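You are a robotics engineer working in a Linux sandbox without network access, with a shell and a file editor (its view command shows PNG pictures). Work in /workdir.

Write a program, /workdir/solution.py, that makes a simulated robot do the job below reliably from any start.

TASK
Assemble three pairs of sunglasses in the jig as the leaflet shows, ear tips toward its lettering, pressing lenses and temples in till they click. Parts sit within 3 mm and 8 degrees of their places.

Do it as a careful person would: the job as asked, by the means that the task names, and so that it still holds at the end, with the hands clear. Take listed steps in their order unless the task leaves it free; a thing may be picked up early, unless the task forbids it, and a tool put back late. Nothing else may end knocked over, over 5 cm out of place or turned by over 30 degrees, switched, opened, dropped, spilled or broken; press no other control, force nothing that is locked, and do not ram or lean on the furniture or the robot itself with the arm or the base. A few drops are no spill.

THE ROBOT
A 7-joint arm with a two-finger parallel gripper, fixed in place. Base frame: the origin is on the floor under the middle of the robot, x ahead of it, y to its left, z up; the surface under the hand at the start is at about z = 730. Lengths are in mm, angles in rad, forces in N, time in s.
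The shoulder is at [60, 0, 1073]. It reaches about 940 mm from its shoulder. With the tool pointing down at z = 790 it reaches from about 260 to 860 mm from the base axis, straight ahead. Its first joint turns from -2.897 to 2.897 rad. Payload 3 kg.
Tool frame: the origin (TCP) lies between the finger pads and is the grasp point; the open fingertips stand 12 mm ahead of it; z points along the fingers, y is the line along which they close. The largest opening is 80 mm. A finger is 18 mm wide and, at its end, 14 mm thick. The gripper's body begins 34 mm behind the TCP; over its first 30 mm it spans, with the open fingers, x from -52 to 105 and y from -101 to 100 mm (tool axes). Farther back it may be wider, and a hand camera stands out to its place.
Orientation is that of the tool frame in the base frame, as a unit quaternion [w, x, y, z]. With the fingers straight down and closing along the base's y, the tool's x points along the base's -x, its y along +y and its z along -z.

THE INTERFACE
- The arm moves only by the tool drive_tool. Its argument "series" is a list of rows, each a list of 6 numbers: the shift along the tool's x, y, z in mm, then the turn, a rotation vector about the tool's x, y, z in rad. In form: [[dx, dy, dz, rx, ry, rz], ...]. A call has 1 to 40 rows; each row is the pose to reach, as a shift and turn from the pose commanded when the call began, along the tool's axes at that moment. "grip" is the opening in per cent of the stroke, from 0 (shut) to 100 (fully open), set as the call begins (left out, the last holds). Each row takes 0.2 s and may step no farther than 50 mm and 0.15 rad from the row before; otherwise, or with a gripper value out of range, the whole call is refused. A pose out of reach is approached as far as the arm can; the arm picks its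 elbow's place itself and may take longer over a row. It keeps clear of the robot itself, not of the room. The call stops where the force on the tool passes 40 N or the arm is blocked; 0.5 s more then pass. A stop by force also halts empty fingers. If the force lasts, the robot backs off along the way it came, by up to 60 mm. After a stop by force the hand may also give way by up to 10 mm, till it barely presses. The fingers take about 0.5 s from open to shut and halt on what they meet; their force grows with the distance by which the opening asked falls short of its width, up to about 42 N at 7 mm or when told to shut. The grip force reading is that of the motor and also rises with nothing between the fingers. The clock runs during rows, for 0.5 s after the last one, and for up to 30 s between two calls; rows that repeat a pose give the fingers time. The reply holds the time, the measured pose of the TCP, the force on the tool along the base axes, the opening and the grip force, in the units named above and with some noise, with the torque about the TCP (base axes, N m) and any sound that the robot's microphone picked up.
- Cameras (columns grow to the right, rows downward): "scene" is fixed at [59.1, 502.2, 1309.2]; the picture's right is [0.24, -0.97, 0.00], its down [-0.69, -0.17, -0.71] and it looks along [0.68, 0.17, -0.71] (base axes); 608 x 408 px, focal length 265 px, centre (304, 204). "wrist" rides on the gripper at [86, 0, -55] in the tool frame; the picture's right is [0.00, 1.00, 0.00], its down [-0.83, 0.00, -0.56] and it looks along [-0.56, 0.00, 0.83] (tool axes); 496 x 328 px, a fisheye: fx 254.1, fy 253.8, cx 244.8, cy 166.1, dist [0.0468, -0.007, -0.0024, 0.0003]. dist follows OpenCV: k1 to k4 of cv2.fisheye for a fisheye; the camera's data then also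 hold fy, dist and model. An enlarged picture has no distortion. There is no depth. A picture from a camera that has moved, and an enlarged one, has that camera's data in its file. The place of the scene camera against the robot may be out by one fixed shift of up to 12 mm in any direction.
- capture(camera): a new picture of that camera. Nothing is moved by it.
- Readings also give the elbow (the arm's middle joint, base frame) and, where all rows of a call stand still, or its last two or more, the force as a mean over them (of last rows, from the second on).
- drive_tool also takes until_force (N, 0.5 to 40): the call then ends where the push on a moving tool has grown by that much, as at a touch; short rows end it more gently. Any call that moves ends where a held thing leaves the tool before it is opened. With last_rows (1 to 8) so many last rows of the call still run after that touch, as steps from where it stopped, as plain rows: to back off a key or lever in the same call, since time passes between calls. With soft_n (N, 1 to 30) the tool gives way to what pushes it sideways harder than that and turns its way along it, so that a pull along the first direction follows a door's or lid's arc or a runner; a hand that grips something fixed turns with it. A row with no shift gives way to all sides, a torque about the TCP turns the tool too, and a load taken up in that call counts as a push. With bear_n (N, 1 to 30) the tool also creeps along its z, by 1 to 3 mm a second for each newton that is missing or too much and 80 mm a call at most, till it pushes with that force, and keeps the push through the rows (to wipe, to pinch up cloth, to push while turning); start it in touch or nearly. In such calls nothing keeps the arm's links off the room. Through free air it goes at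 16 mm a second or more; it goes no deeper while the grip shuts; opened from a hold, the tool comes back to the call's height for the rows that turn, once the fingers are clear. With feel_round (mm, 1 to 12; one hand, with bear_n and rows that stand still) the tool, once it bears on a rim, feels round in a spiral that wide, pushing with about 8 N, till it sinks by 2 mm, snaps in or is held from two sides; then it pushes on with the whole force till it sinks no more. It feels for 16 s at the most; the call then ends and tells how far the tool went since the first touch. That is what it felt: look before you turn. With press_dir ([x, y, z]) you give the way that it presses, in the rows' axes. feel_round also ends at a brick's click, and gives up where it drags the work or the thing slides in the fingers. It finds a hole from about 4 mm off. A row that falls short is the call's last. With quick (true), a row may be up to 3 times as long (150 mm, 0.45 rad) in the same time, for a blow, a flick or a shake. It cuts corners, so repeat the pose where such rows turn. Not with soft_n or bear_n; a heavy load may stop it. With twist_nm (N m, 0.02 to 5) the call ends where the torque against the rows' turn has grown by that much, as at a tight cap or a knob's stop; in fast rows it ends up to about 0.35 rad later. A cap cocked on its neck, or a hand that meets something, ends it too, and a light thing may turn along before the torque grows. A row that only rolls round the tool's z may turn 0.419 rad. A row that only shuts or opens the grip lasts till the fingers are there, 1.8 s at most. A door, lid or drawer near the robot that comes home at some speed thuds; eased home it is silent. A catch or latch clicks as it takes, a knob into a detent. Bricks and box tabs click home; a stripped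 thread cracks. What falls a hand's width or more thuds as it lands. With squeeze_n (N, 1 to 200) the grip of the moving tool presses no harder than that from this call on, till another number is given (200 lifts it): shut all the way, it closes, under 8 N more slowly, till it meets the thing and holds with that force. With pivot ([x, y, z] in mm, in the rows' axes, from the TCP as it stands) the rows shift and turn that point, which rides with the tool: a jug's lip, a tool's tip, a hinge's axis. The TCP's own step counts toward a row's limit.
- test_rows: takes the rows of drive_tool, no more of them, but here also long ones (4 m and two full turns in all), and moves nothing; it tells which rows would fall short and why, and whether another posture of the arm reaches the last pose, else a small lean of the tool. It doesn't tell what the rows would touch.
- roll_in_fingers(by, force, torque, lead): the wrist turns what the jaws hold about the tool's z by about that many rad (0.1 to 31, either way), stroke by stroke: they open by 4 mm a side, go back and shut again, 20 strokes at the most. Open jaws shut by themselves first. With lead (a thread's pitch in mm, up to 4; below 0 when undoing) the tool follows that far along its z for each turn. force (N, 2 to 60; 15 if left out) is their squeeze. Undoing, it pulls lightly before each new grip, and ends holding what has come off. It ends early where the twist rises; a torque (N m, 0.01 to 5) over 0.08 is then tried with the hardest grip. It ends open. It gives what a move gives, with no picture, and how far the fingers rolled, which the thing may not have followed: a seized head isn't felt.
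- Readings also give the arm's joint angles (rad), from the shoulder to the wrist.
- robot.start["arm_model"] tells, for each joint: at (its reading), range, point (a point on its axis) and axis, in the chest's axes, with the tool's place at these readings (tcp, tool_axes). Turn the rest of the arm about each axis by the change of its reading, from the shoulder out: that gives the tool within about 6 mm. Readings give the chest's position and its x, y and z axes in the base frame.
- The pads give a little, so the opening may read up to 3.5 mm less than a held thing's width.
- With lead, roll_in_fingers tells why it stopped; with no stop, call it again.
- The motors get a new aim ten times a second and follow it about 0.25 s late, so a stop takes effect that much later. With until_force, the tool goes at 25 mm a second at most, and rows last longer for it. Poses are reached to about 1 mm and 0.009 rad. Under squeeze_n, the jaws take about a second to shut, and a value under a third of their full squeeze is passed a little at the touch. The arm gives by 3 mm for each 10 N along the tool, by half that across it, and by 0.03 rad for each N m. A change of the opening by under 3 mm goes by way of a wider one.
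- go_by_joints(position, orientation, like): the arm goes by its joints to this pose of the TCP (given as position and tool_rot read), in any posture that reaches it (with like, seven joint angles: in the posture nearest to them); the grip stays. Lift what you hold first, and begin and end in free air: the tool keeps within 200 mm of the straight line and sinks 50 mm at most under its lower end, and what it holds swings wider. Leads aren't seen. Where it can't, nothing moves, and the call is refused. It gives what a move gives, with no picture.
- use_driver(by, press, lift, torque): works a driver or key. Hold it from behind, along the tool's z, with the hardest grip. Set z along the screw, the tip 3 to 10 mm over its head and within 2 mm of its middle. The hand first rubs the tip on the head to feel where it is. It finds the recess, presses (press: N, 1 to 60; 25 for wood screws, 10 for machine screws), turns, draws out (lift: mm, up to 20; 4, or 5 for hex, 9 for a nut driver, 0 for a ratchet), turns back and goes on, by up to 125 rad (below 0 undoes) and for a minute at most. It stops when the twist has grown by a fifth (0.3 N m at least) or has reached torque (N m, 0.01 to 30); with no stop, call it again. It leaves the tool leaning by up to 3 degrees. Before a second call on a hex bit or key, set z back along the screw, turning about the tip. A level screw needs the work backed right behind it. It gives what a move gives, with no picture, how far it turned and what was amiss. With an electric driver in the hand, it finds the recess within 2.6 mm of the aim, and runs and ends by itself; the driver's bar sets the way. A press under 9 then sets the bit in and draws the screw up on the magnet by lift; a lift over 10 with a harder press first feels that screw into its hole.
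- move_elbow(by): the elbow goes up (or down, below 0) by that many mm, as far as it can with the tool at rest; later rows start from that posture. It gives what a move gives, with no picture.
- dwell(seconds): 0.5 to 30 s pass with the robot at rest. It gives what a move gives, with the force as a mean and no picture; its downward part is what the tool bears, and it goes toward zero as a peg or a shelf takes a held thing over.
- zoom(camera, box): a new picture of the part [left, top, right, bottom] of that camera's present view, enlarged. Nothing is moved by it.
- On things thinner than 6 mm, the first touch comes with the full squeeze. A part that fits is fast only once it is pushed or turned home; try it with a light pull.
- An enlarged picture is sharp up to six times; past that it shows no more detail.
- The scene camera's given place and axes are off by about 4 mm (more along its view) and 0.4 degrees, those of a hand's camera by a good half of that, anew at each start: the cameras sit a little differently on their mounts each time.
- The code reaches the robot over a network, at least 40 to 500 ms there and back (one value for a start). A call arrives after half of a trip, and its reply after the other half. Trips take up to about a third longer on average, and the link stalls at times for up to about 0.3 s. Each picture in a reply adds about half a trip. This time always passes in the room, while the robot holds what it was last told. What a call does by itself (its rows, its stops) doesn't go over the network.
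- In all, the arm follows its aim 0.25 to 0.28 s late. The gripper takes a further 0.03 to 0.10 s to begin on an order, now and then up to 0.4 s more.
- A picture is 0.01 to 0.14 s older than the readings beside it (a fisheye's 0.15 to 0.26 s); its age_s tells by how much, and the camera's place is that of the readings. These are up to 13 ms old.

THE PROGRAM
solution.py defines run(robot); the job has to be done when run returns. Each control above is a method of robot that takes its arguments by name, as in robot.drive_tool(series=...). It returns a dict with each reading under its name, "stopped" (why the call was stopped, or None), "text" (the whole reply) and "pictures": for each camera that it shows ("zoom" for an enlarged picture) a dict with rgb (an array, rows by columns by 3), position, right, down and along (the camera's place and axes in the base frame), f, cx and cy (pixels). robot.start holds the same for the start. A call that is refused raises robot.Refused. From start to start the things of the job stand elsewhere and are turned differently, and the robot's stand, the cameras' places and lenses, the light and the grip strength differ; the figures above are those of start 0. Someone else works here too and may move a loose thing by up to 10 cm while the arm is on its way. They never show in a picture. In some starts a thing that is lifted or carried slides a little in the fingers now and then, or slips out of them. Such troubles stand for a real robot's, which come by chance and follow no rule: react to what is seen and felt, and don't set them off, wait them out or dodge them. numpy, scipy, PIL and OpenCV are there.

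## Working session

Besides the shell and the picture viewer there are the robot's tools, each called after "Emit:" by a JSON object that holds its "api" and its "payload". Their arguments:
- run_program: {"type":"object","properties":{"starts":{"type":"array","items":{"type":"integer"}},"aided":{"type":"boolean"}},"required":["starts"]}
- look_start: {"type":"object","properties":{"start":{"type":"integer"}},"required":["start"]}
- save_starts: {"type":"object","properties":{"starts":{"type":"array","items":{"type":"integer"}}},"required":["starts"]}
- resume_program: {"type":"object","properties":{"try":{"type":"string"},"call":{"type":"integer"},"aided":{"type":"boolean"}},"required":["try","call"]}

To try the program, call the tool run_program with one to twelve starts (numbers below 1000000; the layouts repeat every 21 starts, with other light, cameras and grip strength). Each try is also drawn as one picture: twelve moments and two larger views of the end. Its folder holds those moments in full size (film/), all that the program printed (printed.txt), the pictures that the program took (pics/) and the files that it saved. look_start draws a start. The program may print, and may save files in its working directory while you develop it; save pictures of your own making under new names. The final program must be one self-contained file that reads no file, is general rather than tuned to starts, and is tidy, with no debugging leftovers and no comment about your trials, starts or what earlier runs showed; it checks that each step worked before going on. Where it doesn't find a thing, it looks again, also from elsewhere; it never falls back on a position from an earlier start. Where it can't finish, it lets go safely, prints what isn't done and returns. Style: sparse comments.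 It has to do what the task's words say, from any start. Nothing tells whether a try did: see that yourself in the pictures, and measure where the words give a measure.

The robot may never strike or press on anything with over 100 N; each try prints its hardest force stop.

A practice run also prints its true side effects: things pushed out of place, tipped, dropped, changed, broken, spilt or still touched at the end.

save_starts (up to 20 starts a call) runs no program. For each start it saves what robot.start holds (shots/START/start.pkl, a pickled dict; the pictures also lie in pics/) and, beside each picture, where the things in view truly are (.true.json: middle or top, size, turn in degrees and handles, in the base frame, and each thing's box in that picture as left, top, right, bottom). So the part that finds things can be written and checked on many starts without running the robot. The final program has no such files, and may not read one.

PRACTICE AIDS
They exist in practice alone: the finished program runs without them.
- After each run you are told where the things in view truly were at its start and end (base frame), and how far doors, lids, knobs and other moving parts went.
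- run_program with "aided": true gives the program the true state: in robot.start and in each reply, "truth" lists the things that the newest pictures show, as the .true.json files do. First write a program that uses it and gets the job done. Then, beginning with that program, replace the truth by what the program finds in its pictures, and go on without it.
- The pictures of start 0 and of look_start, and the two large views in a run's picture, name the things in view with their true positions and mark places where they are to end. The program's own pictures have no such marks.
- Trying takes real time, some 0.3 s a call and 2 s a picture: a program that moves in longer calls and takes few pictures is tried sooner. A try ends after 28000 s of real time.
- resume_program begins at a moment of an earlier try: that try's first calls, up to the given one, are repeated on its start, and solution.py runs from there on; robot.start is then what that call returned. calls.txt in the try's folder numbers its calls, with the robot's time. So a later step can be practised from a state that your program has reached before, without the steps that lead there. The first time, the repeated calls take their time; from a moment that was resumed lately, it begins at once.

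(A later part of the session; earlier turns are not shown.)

View /workdir/view/m_w.png

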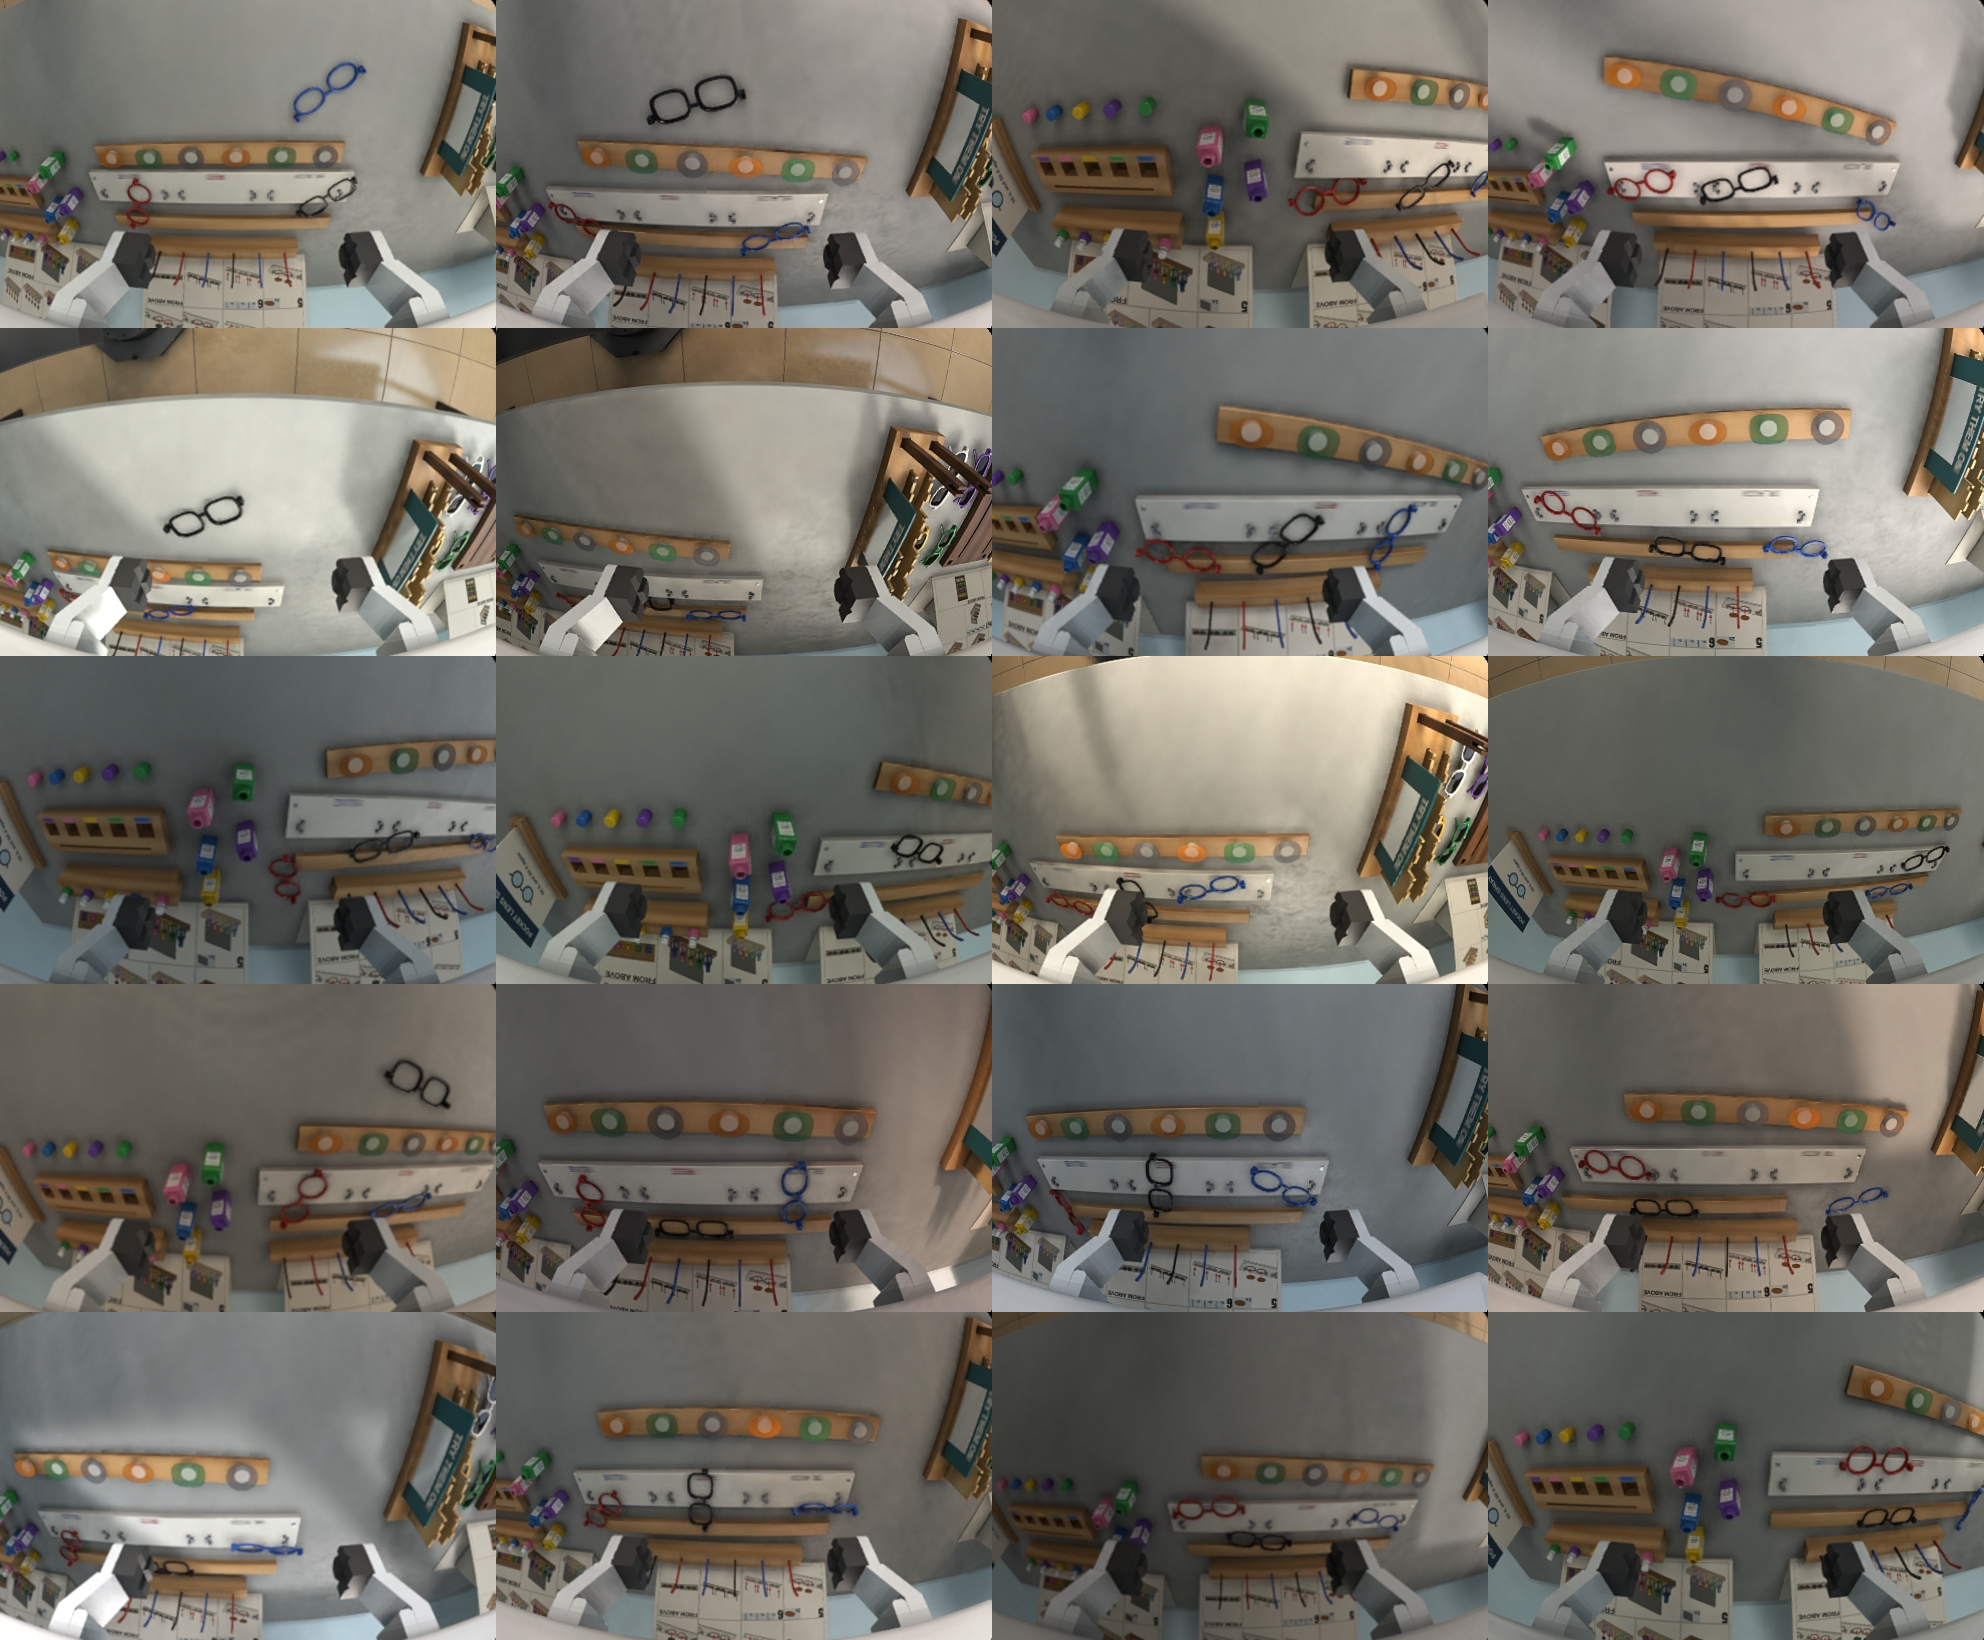

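View /workdir/view/m_s.png

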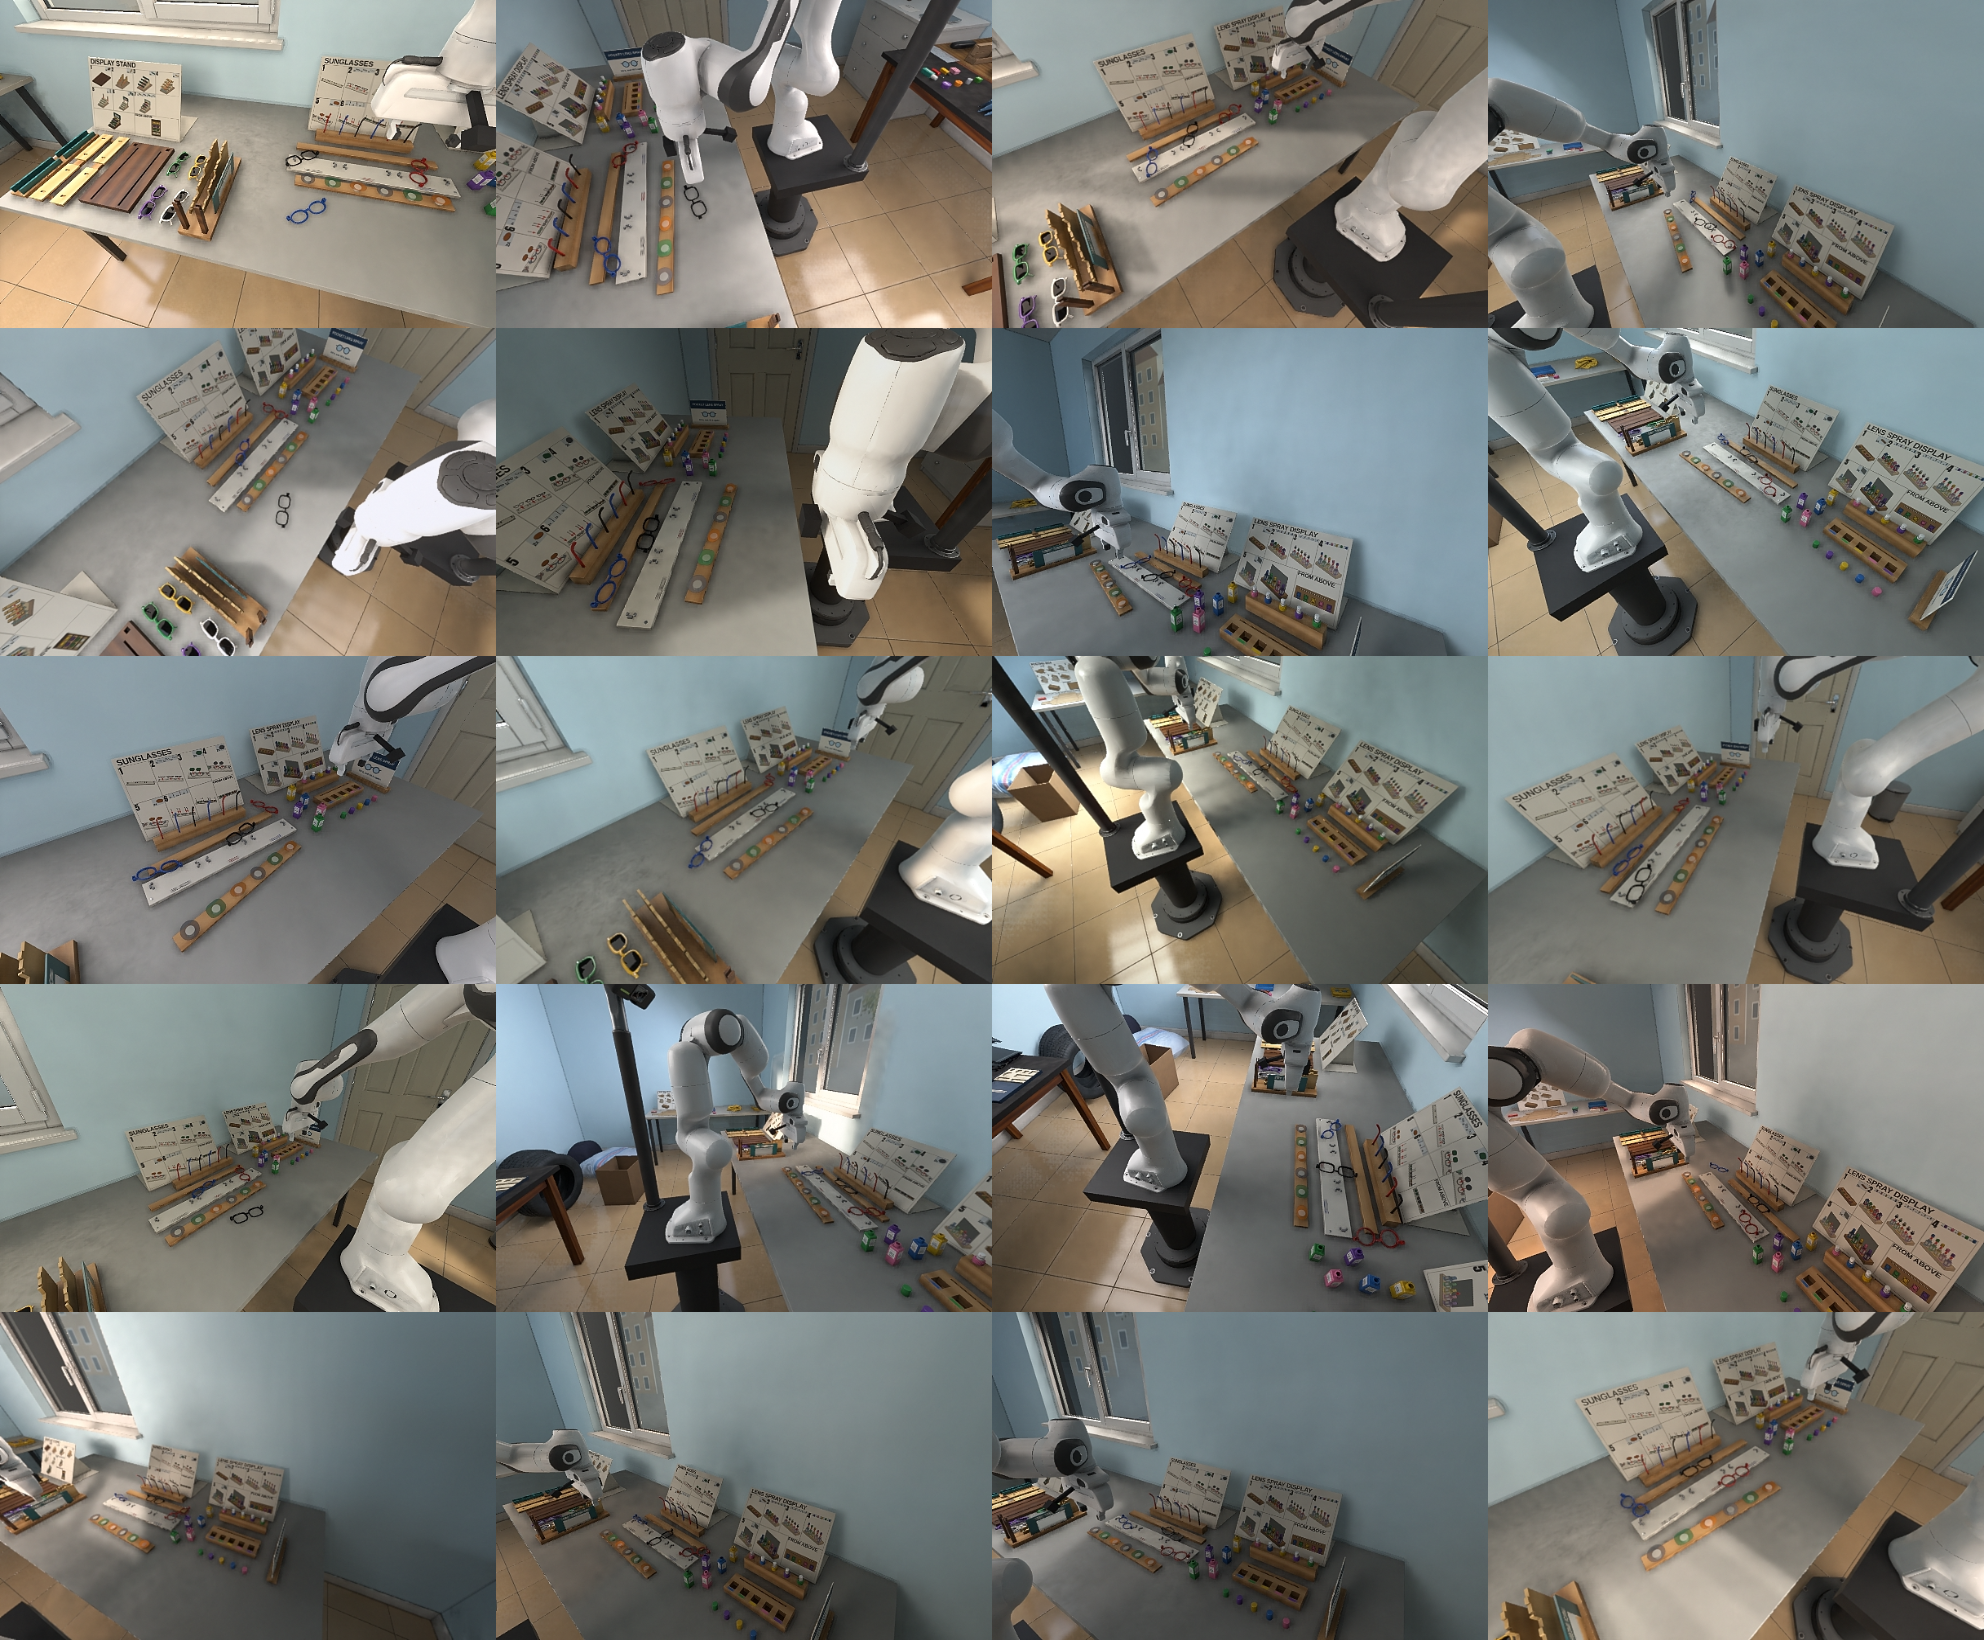

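```bash
cd /workdir; cat > dev/lib0.py <<'E'
import numpy as np, cv2, pickle
from scipy.spatial.transform import Rotation as Rot
def q2R(q): return Rot.from_quat([q[1],q[2],q[3],q[0]]).as_matrix()
def R2q(R):
    q=Rot.from_matrix(R).as_quat(); return [q[3],q[0],q[1],q[2]]
DOWN=np.diag([-1.,1,-1])
def Rz(a): return Rot.from_rotvec([0,0,a]).as_matrix()
def Ry(a): return Rot.from_rotvec([0,a,0]).as_matrix()
def Rx(a): return Rot.from_rotvec([a,0,0]).as_matrix()
rad=np.radians
class Arm:
    def __init__(s,robot):
        s.r=robot; s.last=robot.start; s.p=np.array(s.last['position'],float); s.R=q2R(s.last['tool_rot']); s.n=0
    def move(s,p,R=None,step=40,turn=0.13,hold=0,**kw):
        p=np.array(p,float); R=s.R if R is None else R
        d=s.R.T@(p-s.p); rv=Rot.from_matrix(s.R.T@R).as_rotvec()
        n=int(max(1,np.ceil(np.linalg.norm(d)/step),np.ceil(np.linalg.norm(rv)/turn)))
        rows=[list(map(float,np.r_[d,rv]*(i+1)/n)) for i in range(n)]
        rows+=[rows[-1]]*hold
        r=s.r.drive_tool(series=rows,**kw); s.last=r
        if r['stopped']:
            s.p=np.array(r['position'],float); s.R=q2R(r['tool_rot'])
        else: s.p=p; s.R=R
        print('move',np.round(p,1),'->',r['position'],'rerr',np.round(Rot.from_matrix(q2R(r['tool_rot'])@R.T).as_rotvec(),4),r['ft_force'],r['gripper_width'],r['gripper_force'],r['stopped'],[ (k,r[k]) for k in r if 'sound' in k])
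        return r
def project(c,P):
    v=np.asarray(P,float)-c['position']; x,y,z=v@c['right'],v@c['down'],v@c['along']
    if c.get('model')=='fisheye':
        r=np.hypot(x,y); th=np.arctan2(r,z); k=c['dist']; t2=th*th
        td=th*(1+t2*(k[0]+t2*(k[1]+t2*(k[2]+t2*k[3])))); s=td/np.maximum(r,1e-9)
        return np.stack([c['cx']+c['f']*x*s,c['cy']+c['fy']*y*s],-1)
    return np.stack([c['cx']+c['f']*x/z,c['cy']+c['f']*y/z],-1)
E
cat dev/lib0.py > solution.py; cat >> solution.py <<'E'
def run(robot):
    A=Arm(robot)
    print(robot.start.get('truth'))
    r=robot.zoom(camera='scene',box=[130,90,310,235]); print(r['text']); print({k:(v if k!='rgb' else v.shape) for k,v in r['pictures']['zoom'].items()}, r['pictures'].keys())
    r=A.move([620,290,1000],Ry(rad(-30))@DOWN); print(r['text']); print(r.keys(), r['pictures'].keys())
    r=robot.capture(camera='wrist'); c=r['pictures']['wrist']
    for y in(380,200):
      for z,x in((930,930),(810,890)):
        u,v=project(c,[x,y,z])
        r=robot.zoom(camera='wrist',box=[u-75,v-50,u+75,v+50])
    print(r['text']); print({k:(v if k!='rgb' else v.shape) for k,v in r['pictures']['zoom'].items()})
    for y in (130,300,470):
        A.move([640,y,860],Ry(rad(10))@DOWN)
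        r=robot.capture(camera='wrist'); c=r['pictures']['wrist']
        u,v=project(c,[660,y,742])
        r=robot.zoom(camera='wrist',box=[u-120,v-80,u+120,v+80])
    print(r.get('truth'))
E
```

```text
(no output)
```

Emit:
{"api": "run_program", "payload": {"starts": [8], "aided": true}}

```text
start 8: the program ran to its end; ended at 13 s after 16 calls; force stops 0; side effects: none; picture: runs/003_start8/film.png
truly, at the start (base frame, mm): black frame front middle [713.0, 192.0, 750.0], turned 106.0 degrees; red frame front middle [799.0, 11.0, 745.0], turned 14.0 degrees; blue frame front middle [716.0, 494.0, 751.0], turned 79.0 degrees; square sun lens middle [500.0, 405.0, 754.0], turned -80.0 degrees; square sun lens middle [542.0, 169.0, 754.0], turned -80.0 degrees; round sun lens middle [486.0, 484.0, 754.0], turned -80.0 degrees; round sun lens middle [528.0, 248.0, 754.0], turned -80.0 degrees; oval sun lens middle [514.0, 326.0, 754.0], turned -80.0 degrees; oval sun lens middle [556.0, 90.0, 754.0], turned -80.0 degrees; black temple middle [810.0, 321.0, 804.0], turned -91.0 degrees; black temple middle [808.0, 141.0, 804.0], turned -91.0 degrees; red temple middle [812.0, 441.0, 804.0], turned -91.0 degrees; red temple middle [809.0, 201.0, 804.0], turned -91.0 degrees; blue temple middle [811.0, 381.0, 804.0], turned -91.0 degrees; blue temple middle [810.0, 261.0, 804.0], turned -91.0 degrees; green bottle middle [580.0, -70.0, 768.0], turned -95.0 degrees
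truly, at the end (base frame, mm): black frame front middle [713.0, 192.0, 750.0], turned 106.0 degrees; red frame front middle [799.0, 11.0, 745.0], turned 14.0 degrees; blue frame front middle [716.0, 494.0, 751.0], turned 79.0 degrees; square sun lens middle [500.0, 405.0, 754.0], turned -80.0 degrees; square sun lens middle [542.0, 169.0, 754.0], turned -80.0 degrees; round sun lens middle [486.0, 484.0, 754.0], turned -80.0 degrees; round sun lens middle [528.0, 248.0, 754.0], turned -80.0 degrees; oval sun lens middle [514.0, 326.0, 754.0], turned -80.0 degrees; oval sun lens middle [556.0, 90.0, 754.0], turned -80.0 degrees; black temple middle [810.0, 321.0, 804.0], turned -91.0 degrees; black temple middle [808.0, 141.0, 804.0], turned -91.0 degrees; red temple middle [812.0, 441.0, 804.0], turned -91.0 degrees; red temple middle [809.0, 201.0, 804.0], turned -91.0 degrees; blue temple middle [811.0, 381.0, 804.0], turned -91.0 degrees; lens board middle [521.0, 287.0, 741.0], turned -80.0 degrees; beech batten middle [742.0, 273.0, 737.0], turned -87.0 degrees
e [640. 300. 860.] -> [639.4, 299.9, 860.6] rerr [0.0002 0.0017 0.002 ] [-0.2, 0.6, -0.8] 80.0 0.0 None []
move [640. 470. 860.] -> [639.2, 468.7, 860.8] rerr [0.0002 0.0017 0.002 ] [-0.4, 0.3, 0.8] 80.0 0.1 None []
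[{'name': 'black frame front', 'centre': [713.0, 192.0, 750.0], 'size': [145.0, 48.0, 13.0], 'yaw': 106.0, 'tilt': 2, 'foot_top_z': [742.0, 758.0]}, {'name': 'red frame front', 'centre': [799.0, 11.0, 745.0], 'size': [145.0, 53.0, 13.0], 'yaw': 14.0, 'tilt': 12, 'foot_top_z': [727.0, 762.0]}, {'name': 'blue frame front', 'centre': [716.0, 494.0, 751.0], 'size': [145.0, 41.0, 13.0], 'yaw': 79.0, 'tilt': 4, 'foot_top_z': [742.0, 760.0]}, {'name': 'square sun lens', 'centre': [500.0, 405.0, 754.0], 'size': [50.0, 40.0, 4.0], 'yaw': -80.0, 'tilt': 0, 'foot_top_z': [752.0, 756.0]}, {'name': 'square sun lens', 'centre': [542.0, 169.0, 754.0], 'size': [50.0, 40.0, 4.0], 'yaw': -80.0, 'tilt': 0, 'foot_top_z': [752.0, 756.0]}, {'name': 'round sun lens', 'centre': [486.0, 484.0, 754.0], 'size': [46.0, 46.0, 4.0], 'yaw': -80.0, 'tilt': 0, 'foot_top_z': [752.0, 756.0]}, {'name': 'round sun lens', 'centre': [528.0, 248.0, 754.0], 'size': [46.0, 46.0, 4.0], 'yaw': -80.0, 'tilt': 0, 'foot_top_z': [752.0, 756.0]}, {'name': 'oval sun lens', 'centre': [514.0, 326.0, 754.0], 'size': [50.0, 34.0, 4.0], 'yaw': -80.0, 'tilt': 0, 'foot_top_z': [752.0, 756.0]}, {'name': 'oval sun lens', 'centre': [556.0, 90.0, 754.0], 'size': [50.0, 34.0, 4.0], 'yaw': -80.0, 'tilt': 0, 'foot_top_z': [752.0, 756.0]}, {'name': 'black temple', 'centre': [810.0, 321.0, 804.0], 'size': [4.0, 29.0, 137.0], 'yaw': -91.0, 'tilt': 2, 'foot_top_z': [735.0, 873.0]}, {'name': 'black temple', 'centre': [808.0, 141.0, 804.0], 'size': [4.0, 29.0, 137.0], 'yaw': -91.0, 'tilt': 2, 'foot_top_z': [735.0, 873.0]}, {'name': 'red temple', 'centre': [812.0, 441.0, 804.0], 'size': [4.0, 29.0, 137.0], 'yaw': -91.0, 'tilt': 2, 'foot_top_z': [735.0, 873.0]}, {'name': 'red temple', 'centre': [809.0, 201.0, 804.0], 'size': [4.0, 29.0, 137.0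], 'yaw': -91.0, 'tilt': 2, 'foot_top_z': [735.0, 873.0]}, {'name': 'blue temple', 'centre': [811.0, 381.0, 804.0], 'size': [4.0, 29.0, 137.0], 'yaw': -91.0, 'tilt': 2, 'foot_top_z': [735.0, 873.0]}, {'name': 'blue temple', 'centre': [810.0, 261.0, 804.0], 'size': [4.0, 29.0, 137.0], 'yaw': -91.0, 'tilt': 2, 'foot_top_z': [735.0, 873.0]}, {'name': 'lens board', 'centre': [521.0, 287.0, 741.0], 'size': [480.0, 44.0, 22.0], 'yaw': -80.0, 'tilt': 0, 'foot_top_z': [730.0, 752.0]}]
```

```bash
cd /workdir; ls -R runs/003_start8; cut -c1-600 runs/003_start8/printed.txt | tail -n +2 | head -60; cat runs/003_start8/calls.txt | cut -c1-200
```

```text
runs/003_start8:
calls.txt
film
film.png
pics
printed.txt
solution.py

runs/003_start8/film:
00_0s.png
01_0s.png
02_5s.png
03_5s.png
04_5s.png
05_5s.png
06_12s.png
07_12s.png
08_12s.png
09_12s.png
10_13s.png
11_13s.png

runs/003_start8/pics:
000_scene.json
000_scene.png
000_wrist.json
000_wrist.png
001_zoom.json
001_zoom.png
003_wrist.json
003_wrist.png
004_zoom.json
004_zoom.png
005_zoom.json
005_zoom.png
006_zoom.json
006_zoom.png
007_zoom.json
007_zoom.png
010_wrist.json
010_wrist.png
011_zoom.json
011_zoom.png
013_wrist.json
013_wrist.png
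014_zoom.json
014_zoom.png
017_wrist.json
017_wrist.png
018_zoom.json
018_zoom.png
2.81 times; it has an f, cx and cy of its own
{'position': array([ 228.3,  494.3, 1300.6]), 'right': array([-0.5641, -0.8257,  0.    ]), 'down': array([-0.5358,  0.366 , -0.7609]), 'along': array([ 0.6283, -0.4292, -0.6489]), 'f': 743.5, 'cx': 540.4, 'cy': 320.8, 'age_s': 0.099, 'rgb': (408, 608, 3)} dict_keys(['zoom'])
move [ 620.  290. 1000.] -> [620.7, 290.4, 1000.4] rerr [ 0.0019 -0.0003  0.0005] [-0.2, 0.4, 0.9] 80.0 0.1 None []
clock: 3.7
position: [620.7, 290.4, 1000.4]
tool_rot: [0.259, 0.0, 0.966, 0.001]
ft_force: [-0.2, 0.4, 0.9]
wrist_torque: [0.02, 0.0, 0.0]
gripper_width: 80.0
gripper_force: 0.1
joint angles: [0.398, 0.185, 0.077, 2.164, -0.67, 0.394, 1.042]
elbow: [186.8, 62.0, 1370.7]
joints allow a turn about the tool's z of: [1.047, -4.887]
chest position: [0.0, -0.1, 1073.0]
chest axes: [[1.0, 0.0, 0.0], [0.0, 1.0, 0.0], [0.0, 0.0, 1.0]]
dict_keys(['stopped', 'text', 'clock', 'position', 'tool_rot', 'ft_force', 'wrist_torque', 'gripper_width', 'gripper_force', 'joint angles', 'elbow', "joints allow a turn about the tool's z of", 'chest position', 'chest axes', 'truth', 'pictures']) dict_keys([])
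3.03 times; it has an f, cx and cy of its own
{'position': array([ 519.1,  290.4, 1004.9]), 'right': array([-0.0025,  1.    ,  0.0014]), 'down': array([ 4.344e-01, -2.000e-04,  9.007e-01]), 'along': array([ 0.9007,  0.0028, -0.4344]), 'f': 771.0, 'cx': 433.8, 'cy': 277.1, 'age_s': 0.192, 'rgb': (496, 496, 3)}
move [640. 130. 860.] -> [640.2, 131.3, 860.3] rerr [0.0063 0.0017 0.0035] [-0.1, -0.9, 0.0] 80.0 0.1 None []
move [640. 300. 860.] -> [639.4, 299.9, 860.6] rerr [0.0002 0.0017 0.002 ] [-0.2, 0.6, -0.8] 80.0 0.0 None []
move [640. 470. 860.] -> [639.2, 468.7, 860.8] rerr [0.0002 0.0017 0.002 ] [-0.4, 0.3, 0.8] 80.0 0.1 None []
[{'name': 'black frame front', 'centre': [713.0, 192.0, 750.0], 'size': [145.0, 48.0, 13.0], 'yaw': 106.0, 'tilt': 2, 'foot_top_z': [742.0, 758.0]}, {'name': 'red frame front', 'centre': [799.0, 11.0, 745.0], 'size': [145.0, 53.0, 13.0], 'yaw': 14.0, 'tilt': 12, 'foot_top_z': [727.0, 762.0]}, {'name': 'blue frame front', 'centre': [716.0, 494.0, 751.0], 'size': [145.0, 41.0, 13.0], 'yaw': 79.0, 'tilt': 4, 'foot_top_z': [742.0, 760.0]}, {'name': 'square sun lens', 'centre': [500.0, 405.0, 754.0], 'size': [50.0, 40.0, 4.0], 'yaw': -80.0, 'tilt': 0, 'foot_top_z': [752.0, 756.0]}, {'name': 'square
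1 0.1 s zoom
2 3.7 s drive_tool
3 3.9 s capture
4 4.2 s zoom
5 4.5 s zoom
6 4.8 s zoom
7 5.1 s zoom
8 7.1 s drive_tool
9 7.3 s capture
10 7.5 s zoom
11 9.5 s drive_tool
12 9.7 s capture
13 10.0 s zoom
14 12.0 s drive_tool
15 12.2 s capture
16 12.5 s zoom
```

```bash
cd /workdir; cat > dev/mont.py <<'E'
import sys,cv2,numpy as np
out,cols,h=sys.argv[1],int(sys.argv[2]),int(sys.argv[3])
ims=[cv2.imread(f) for f in sys.argv[4:]]
ims=[cv2.resize(i,(int(i.shape[1]*h/i.shape[0]),h),interpolation=cv2.INTER_CUBIC if h>i.shape[0] else cv2.INTER_AREA) for i in ims]
w=max(i.shape[1] for i in ims)
rows=-(-len(ims)//cols)
M=np.zeros((rows*h,cols*w,3),np.uint8)
for k,(i,f) in enumerate(zip(ims,sys.argv[4:])):
    cv2.putText(i,f.split('/')[-1][:-4],(2,12),0,0.4,(0,255,255),1)
    M[k//cols*h:(k//cols+1)*h,k%cols*w:k%cols*w+i.shape[1]]=i
cv2.imwrite(out,M)
E
P=runs/003_start8/pics; python3 dev/mont.py view/a.png 2 496 $P/004_zoom.png $P/005_zoom.png $P/006_zoom.png $P/007_zoom.png; python3 -c "
import cv2
i=cv2.imread('view/a.png')
import numpy as np
h=496
t=[i[r*h:(r+1)*h,c*h:(c+1)*h][::-1,::-1] for r in range(2) for c in range(2)]
cv2.imwrite('view/a.png',cv2.resize(np.vstack([np.hstack(t[:2]),np.hstack(t[2:])]),None,fx=1.3,fy=1.3,interpolation=cv2.INTER_CUBIC))
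"; python3 dev/mont.py view/b.png 2 496 $P/010_wrist.png $P/011_zoom.png $P/013_wrist.png $P/014_zoom.png $P/017_wrist.png $P/018_zoom.png; cat $P/01[0-4]*.json
```

```text
{"position": [565.1, 131.0, 928.8], "right": [-0.002, 1.0, 0.0032], "down": [0.9124, 0.0006, 0.4092], "along": [0.4092, 0.0037, -0.9124], "f": 254.1, "cx": 244.8, "cy": 166.1, "fy": 253.8, "dist": [0.0468, -0.007, -0.0024, 0.0003], "model": "fisheye", "age_s": 0.202}{"position": [565.0, 131.4, 928.9], "right": [-0.0021, 1.0, 0.0024], "down": [0.912, 0.001, 0.41], "along": [0.41, 0.003, -0.912], "f": 470.6, "cx": 253.1, "cy": 220.8, "age_s": 0.193}{"position": [564.5, 299.6, 929.3], "right": [-0.0026, 1.0, 0.0019], "down": [0.9119, 0.0016, 0.4102], "along": [0.4102, 0.0027, -0.9119], "f": 254.1, "cx": 244.8, "cy": 166.1, "fy": 253.8, "dist": [0.0468, -0.007, -0.0024, 0.0003], "model": "fisheye", "age_s": 0.219}{"position": [564.6, 299.4, 929.3], "right": [-0.0025, 1.0, 0.0024], "down": [0.9119, 0.0013, 0.4103], "along": [0.4103, 0.0031, -0.9119], "f": 470.4, "cx": 248.2, "cy": 220.7, "age_s": 0.221}
```

View /workdir/view/a.png

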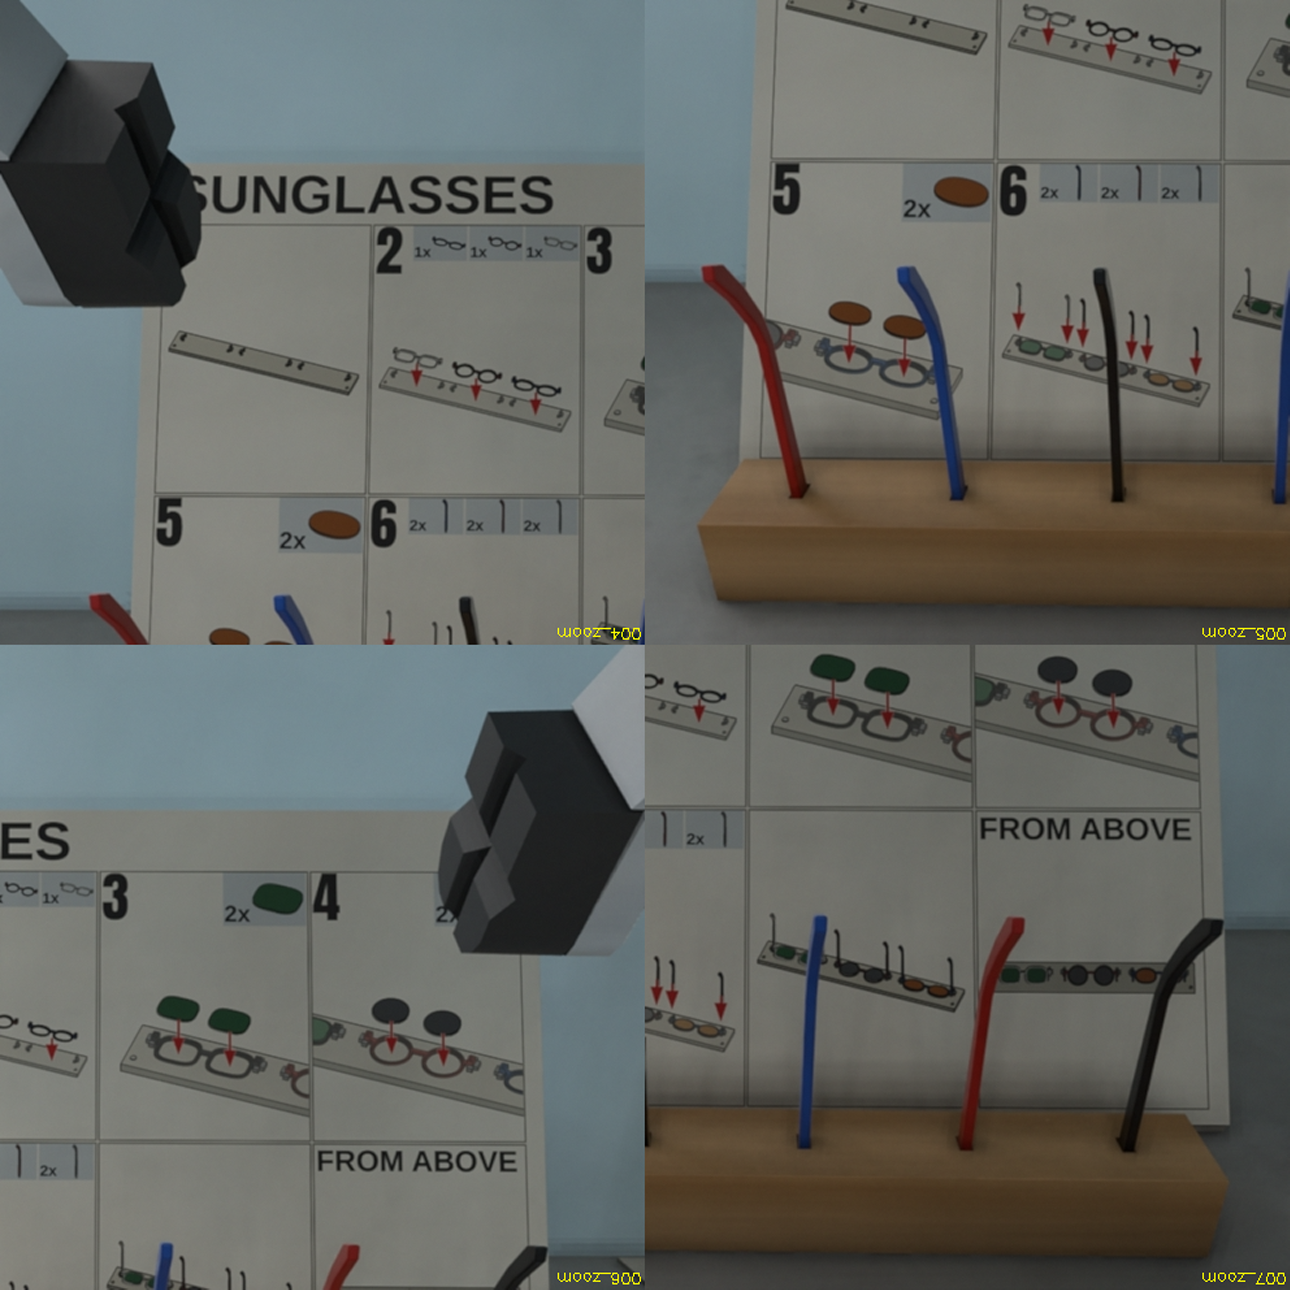

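View /workdir/view/b.png

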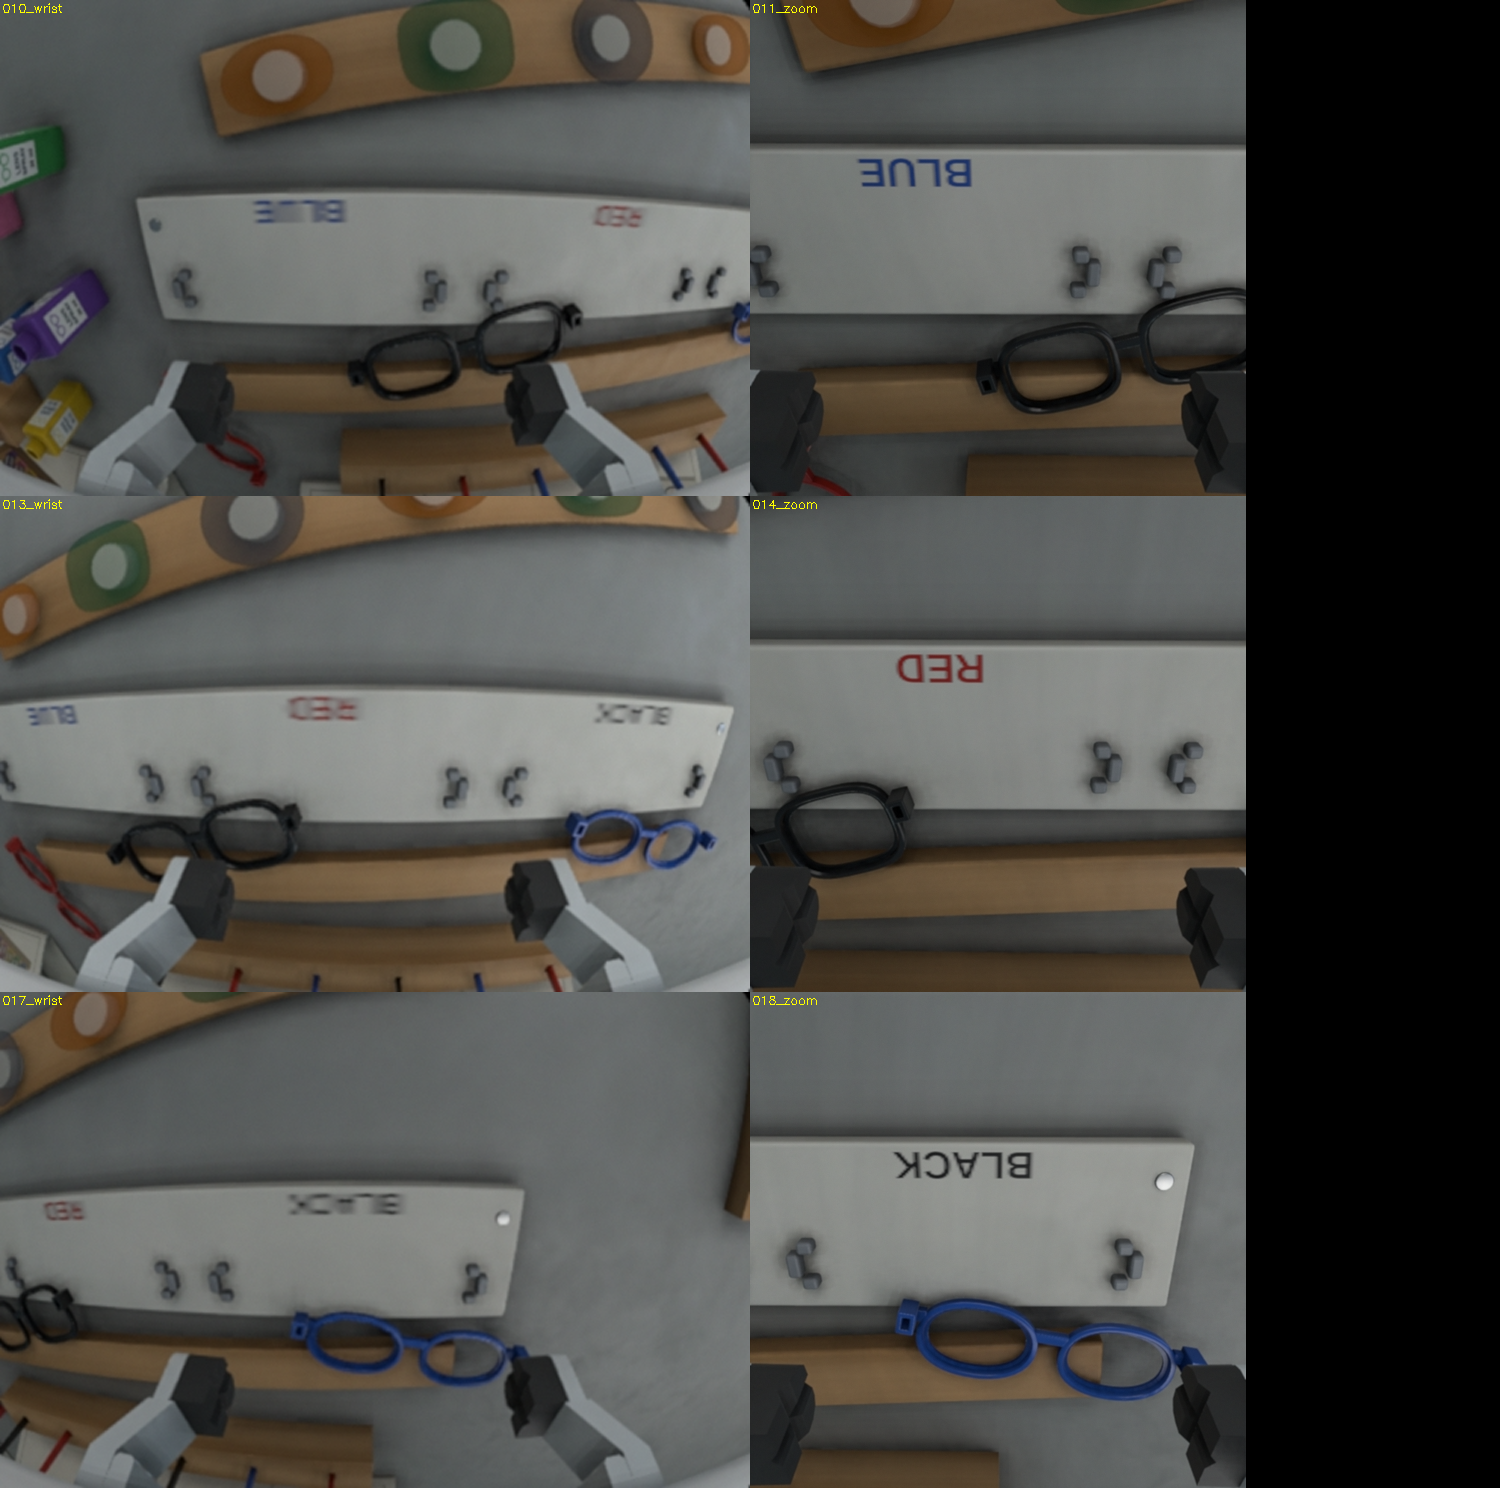

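```bash
cd /workdir
cat >> dev/lib0.py <<'E'
CAMP=np.array([85.7,0,-54.6]); CAMR=np.array([[0,1,0],[-.8268,0,-.5624],[-.5624,0,.8268]]).T
def camnow(A):
    c=dict(A.r.start['pictures']['wrist']); R=q2R(A.last['tool_rot']); M=R@CAMR
    c.update(position=np.array(A.last['position'])+R@CAMP,right=M[:,0],down=M[:,1],along=M[:,2]); return c
LOG=[]
def zoom_at(A,P,half,tag=''):
    c=camnow(A); u,v=project(c,P); h=c['f']*half/np.linalg.norm(np.array(P)-c['position'])
    box=[float(max(0,u-h)),float(max(0,v-h)),float(min(496,u+h)),float(min(328,v+h))]
    r=A.r.zoom(camera='wrist',box=box); z=r['pictures']['zoom']
    LOG.append(dict(z,tag=tag,box=box,tcp=A.last['position'],q=A.last['tool_rot'],w=A.last['gripper_width'],joints=A.last['joint angles'],keys=[k for k in r])); pickle.dump(LOG,open('log.pkl','wb'))
    return z
def view(A,P,dist,R,off=0):
    d=R@CAMR@np.array([0,np.sin(off),np.cos(off)])
    A.move(np.array(P)-d*dist-R@CAMP,R,hold=2)
E
cat dev/lib0.py > solution.py; cat >> solution.py <<'E'
def run(robot):
    A=Arm(robot)
    for g in (100,50,20,0):
        A.move(A.p,grip=g,hold=3)
        zoom_at(A,A.p+A.R@[0,g*.4,3],20,f'fing{g}')
    A.move(A.p,grip=100,hold=3)
    P=np.array([453,415,736.]); a=rad(-48); ax=np.array([np.cos(a),np.sin(a),0])
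    for yaw,pitch,dist in((42,34,150),(42,-10,170),(-48,-10,180),(132,0,170)):
        view(A,P,dist,Rz(rad(yaw))@Ry(rad(pitch))@DOWN)
        zoom_at(A,P,75,'blue')
        zoom_at(A,P+ax*60,22,'blue_e1')
        zoom_at(A,P+ax*15,22,'blue_br')
    A.move(A.p+[0,0,100])
    for P in([574,266,754],[573,346,754],[572,426,754]):
        view(A,P,150,Ry(rad(34))@DOWN); zoom_at(A,P,32,'lens_top')
    for P in([572,426,754],[573,346,754],[574,266,754]):
        view(A,P,200,Ry(rad(-32))@DOWN); zoom_at(A,P,35,'lens_side')
    A.move([560,260,900],DOWN)
    P=[675,310,745]
    view(A,P,150,Ry(rad(25))@DOWN); zoom_at(A,P,40,'pins')
    view(A,P,170,Ry(rad(-15))@DOWN); zoom_at(A,P,40,'pins')
    zoom_at(A,[823,315,820],75,'temple')
    A.move([640,420,960],Rz(rad(-60))@DOWN)
    P=[823,375,830]
    view(A,P,220,Rz(rad(-65))@Ry(rad(-25))@DOWN); zoom_at(A,P,75,'temple');zoom_at(A,[815,375,860],30,'temple');zoom_at(A,[830,375,780],30,'temple')
E
```

```text
(no output)
```

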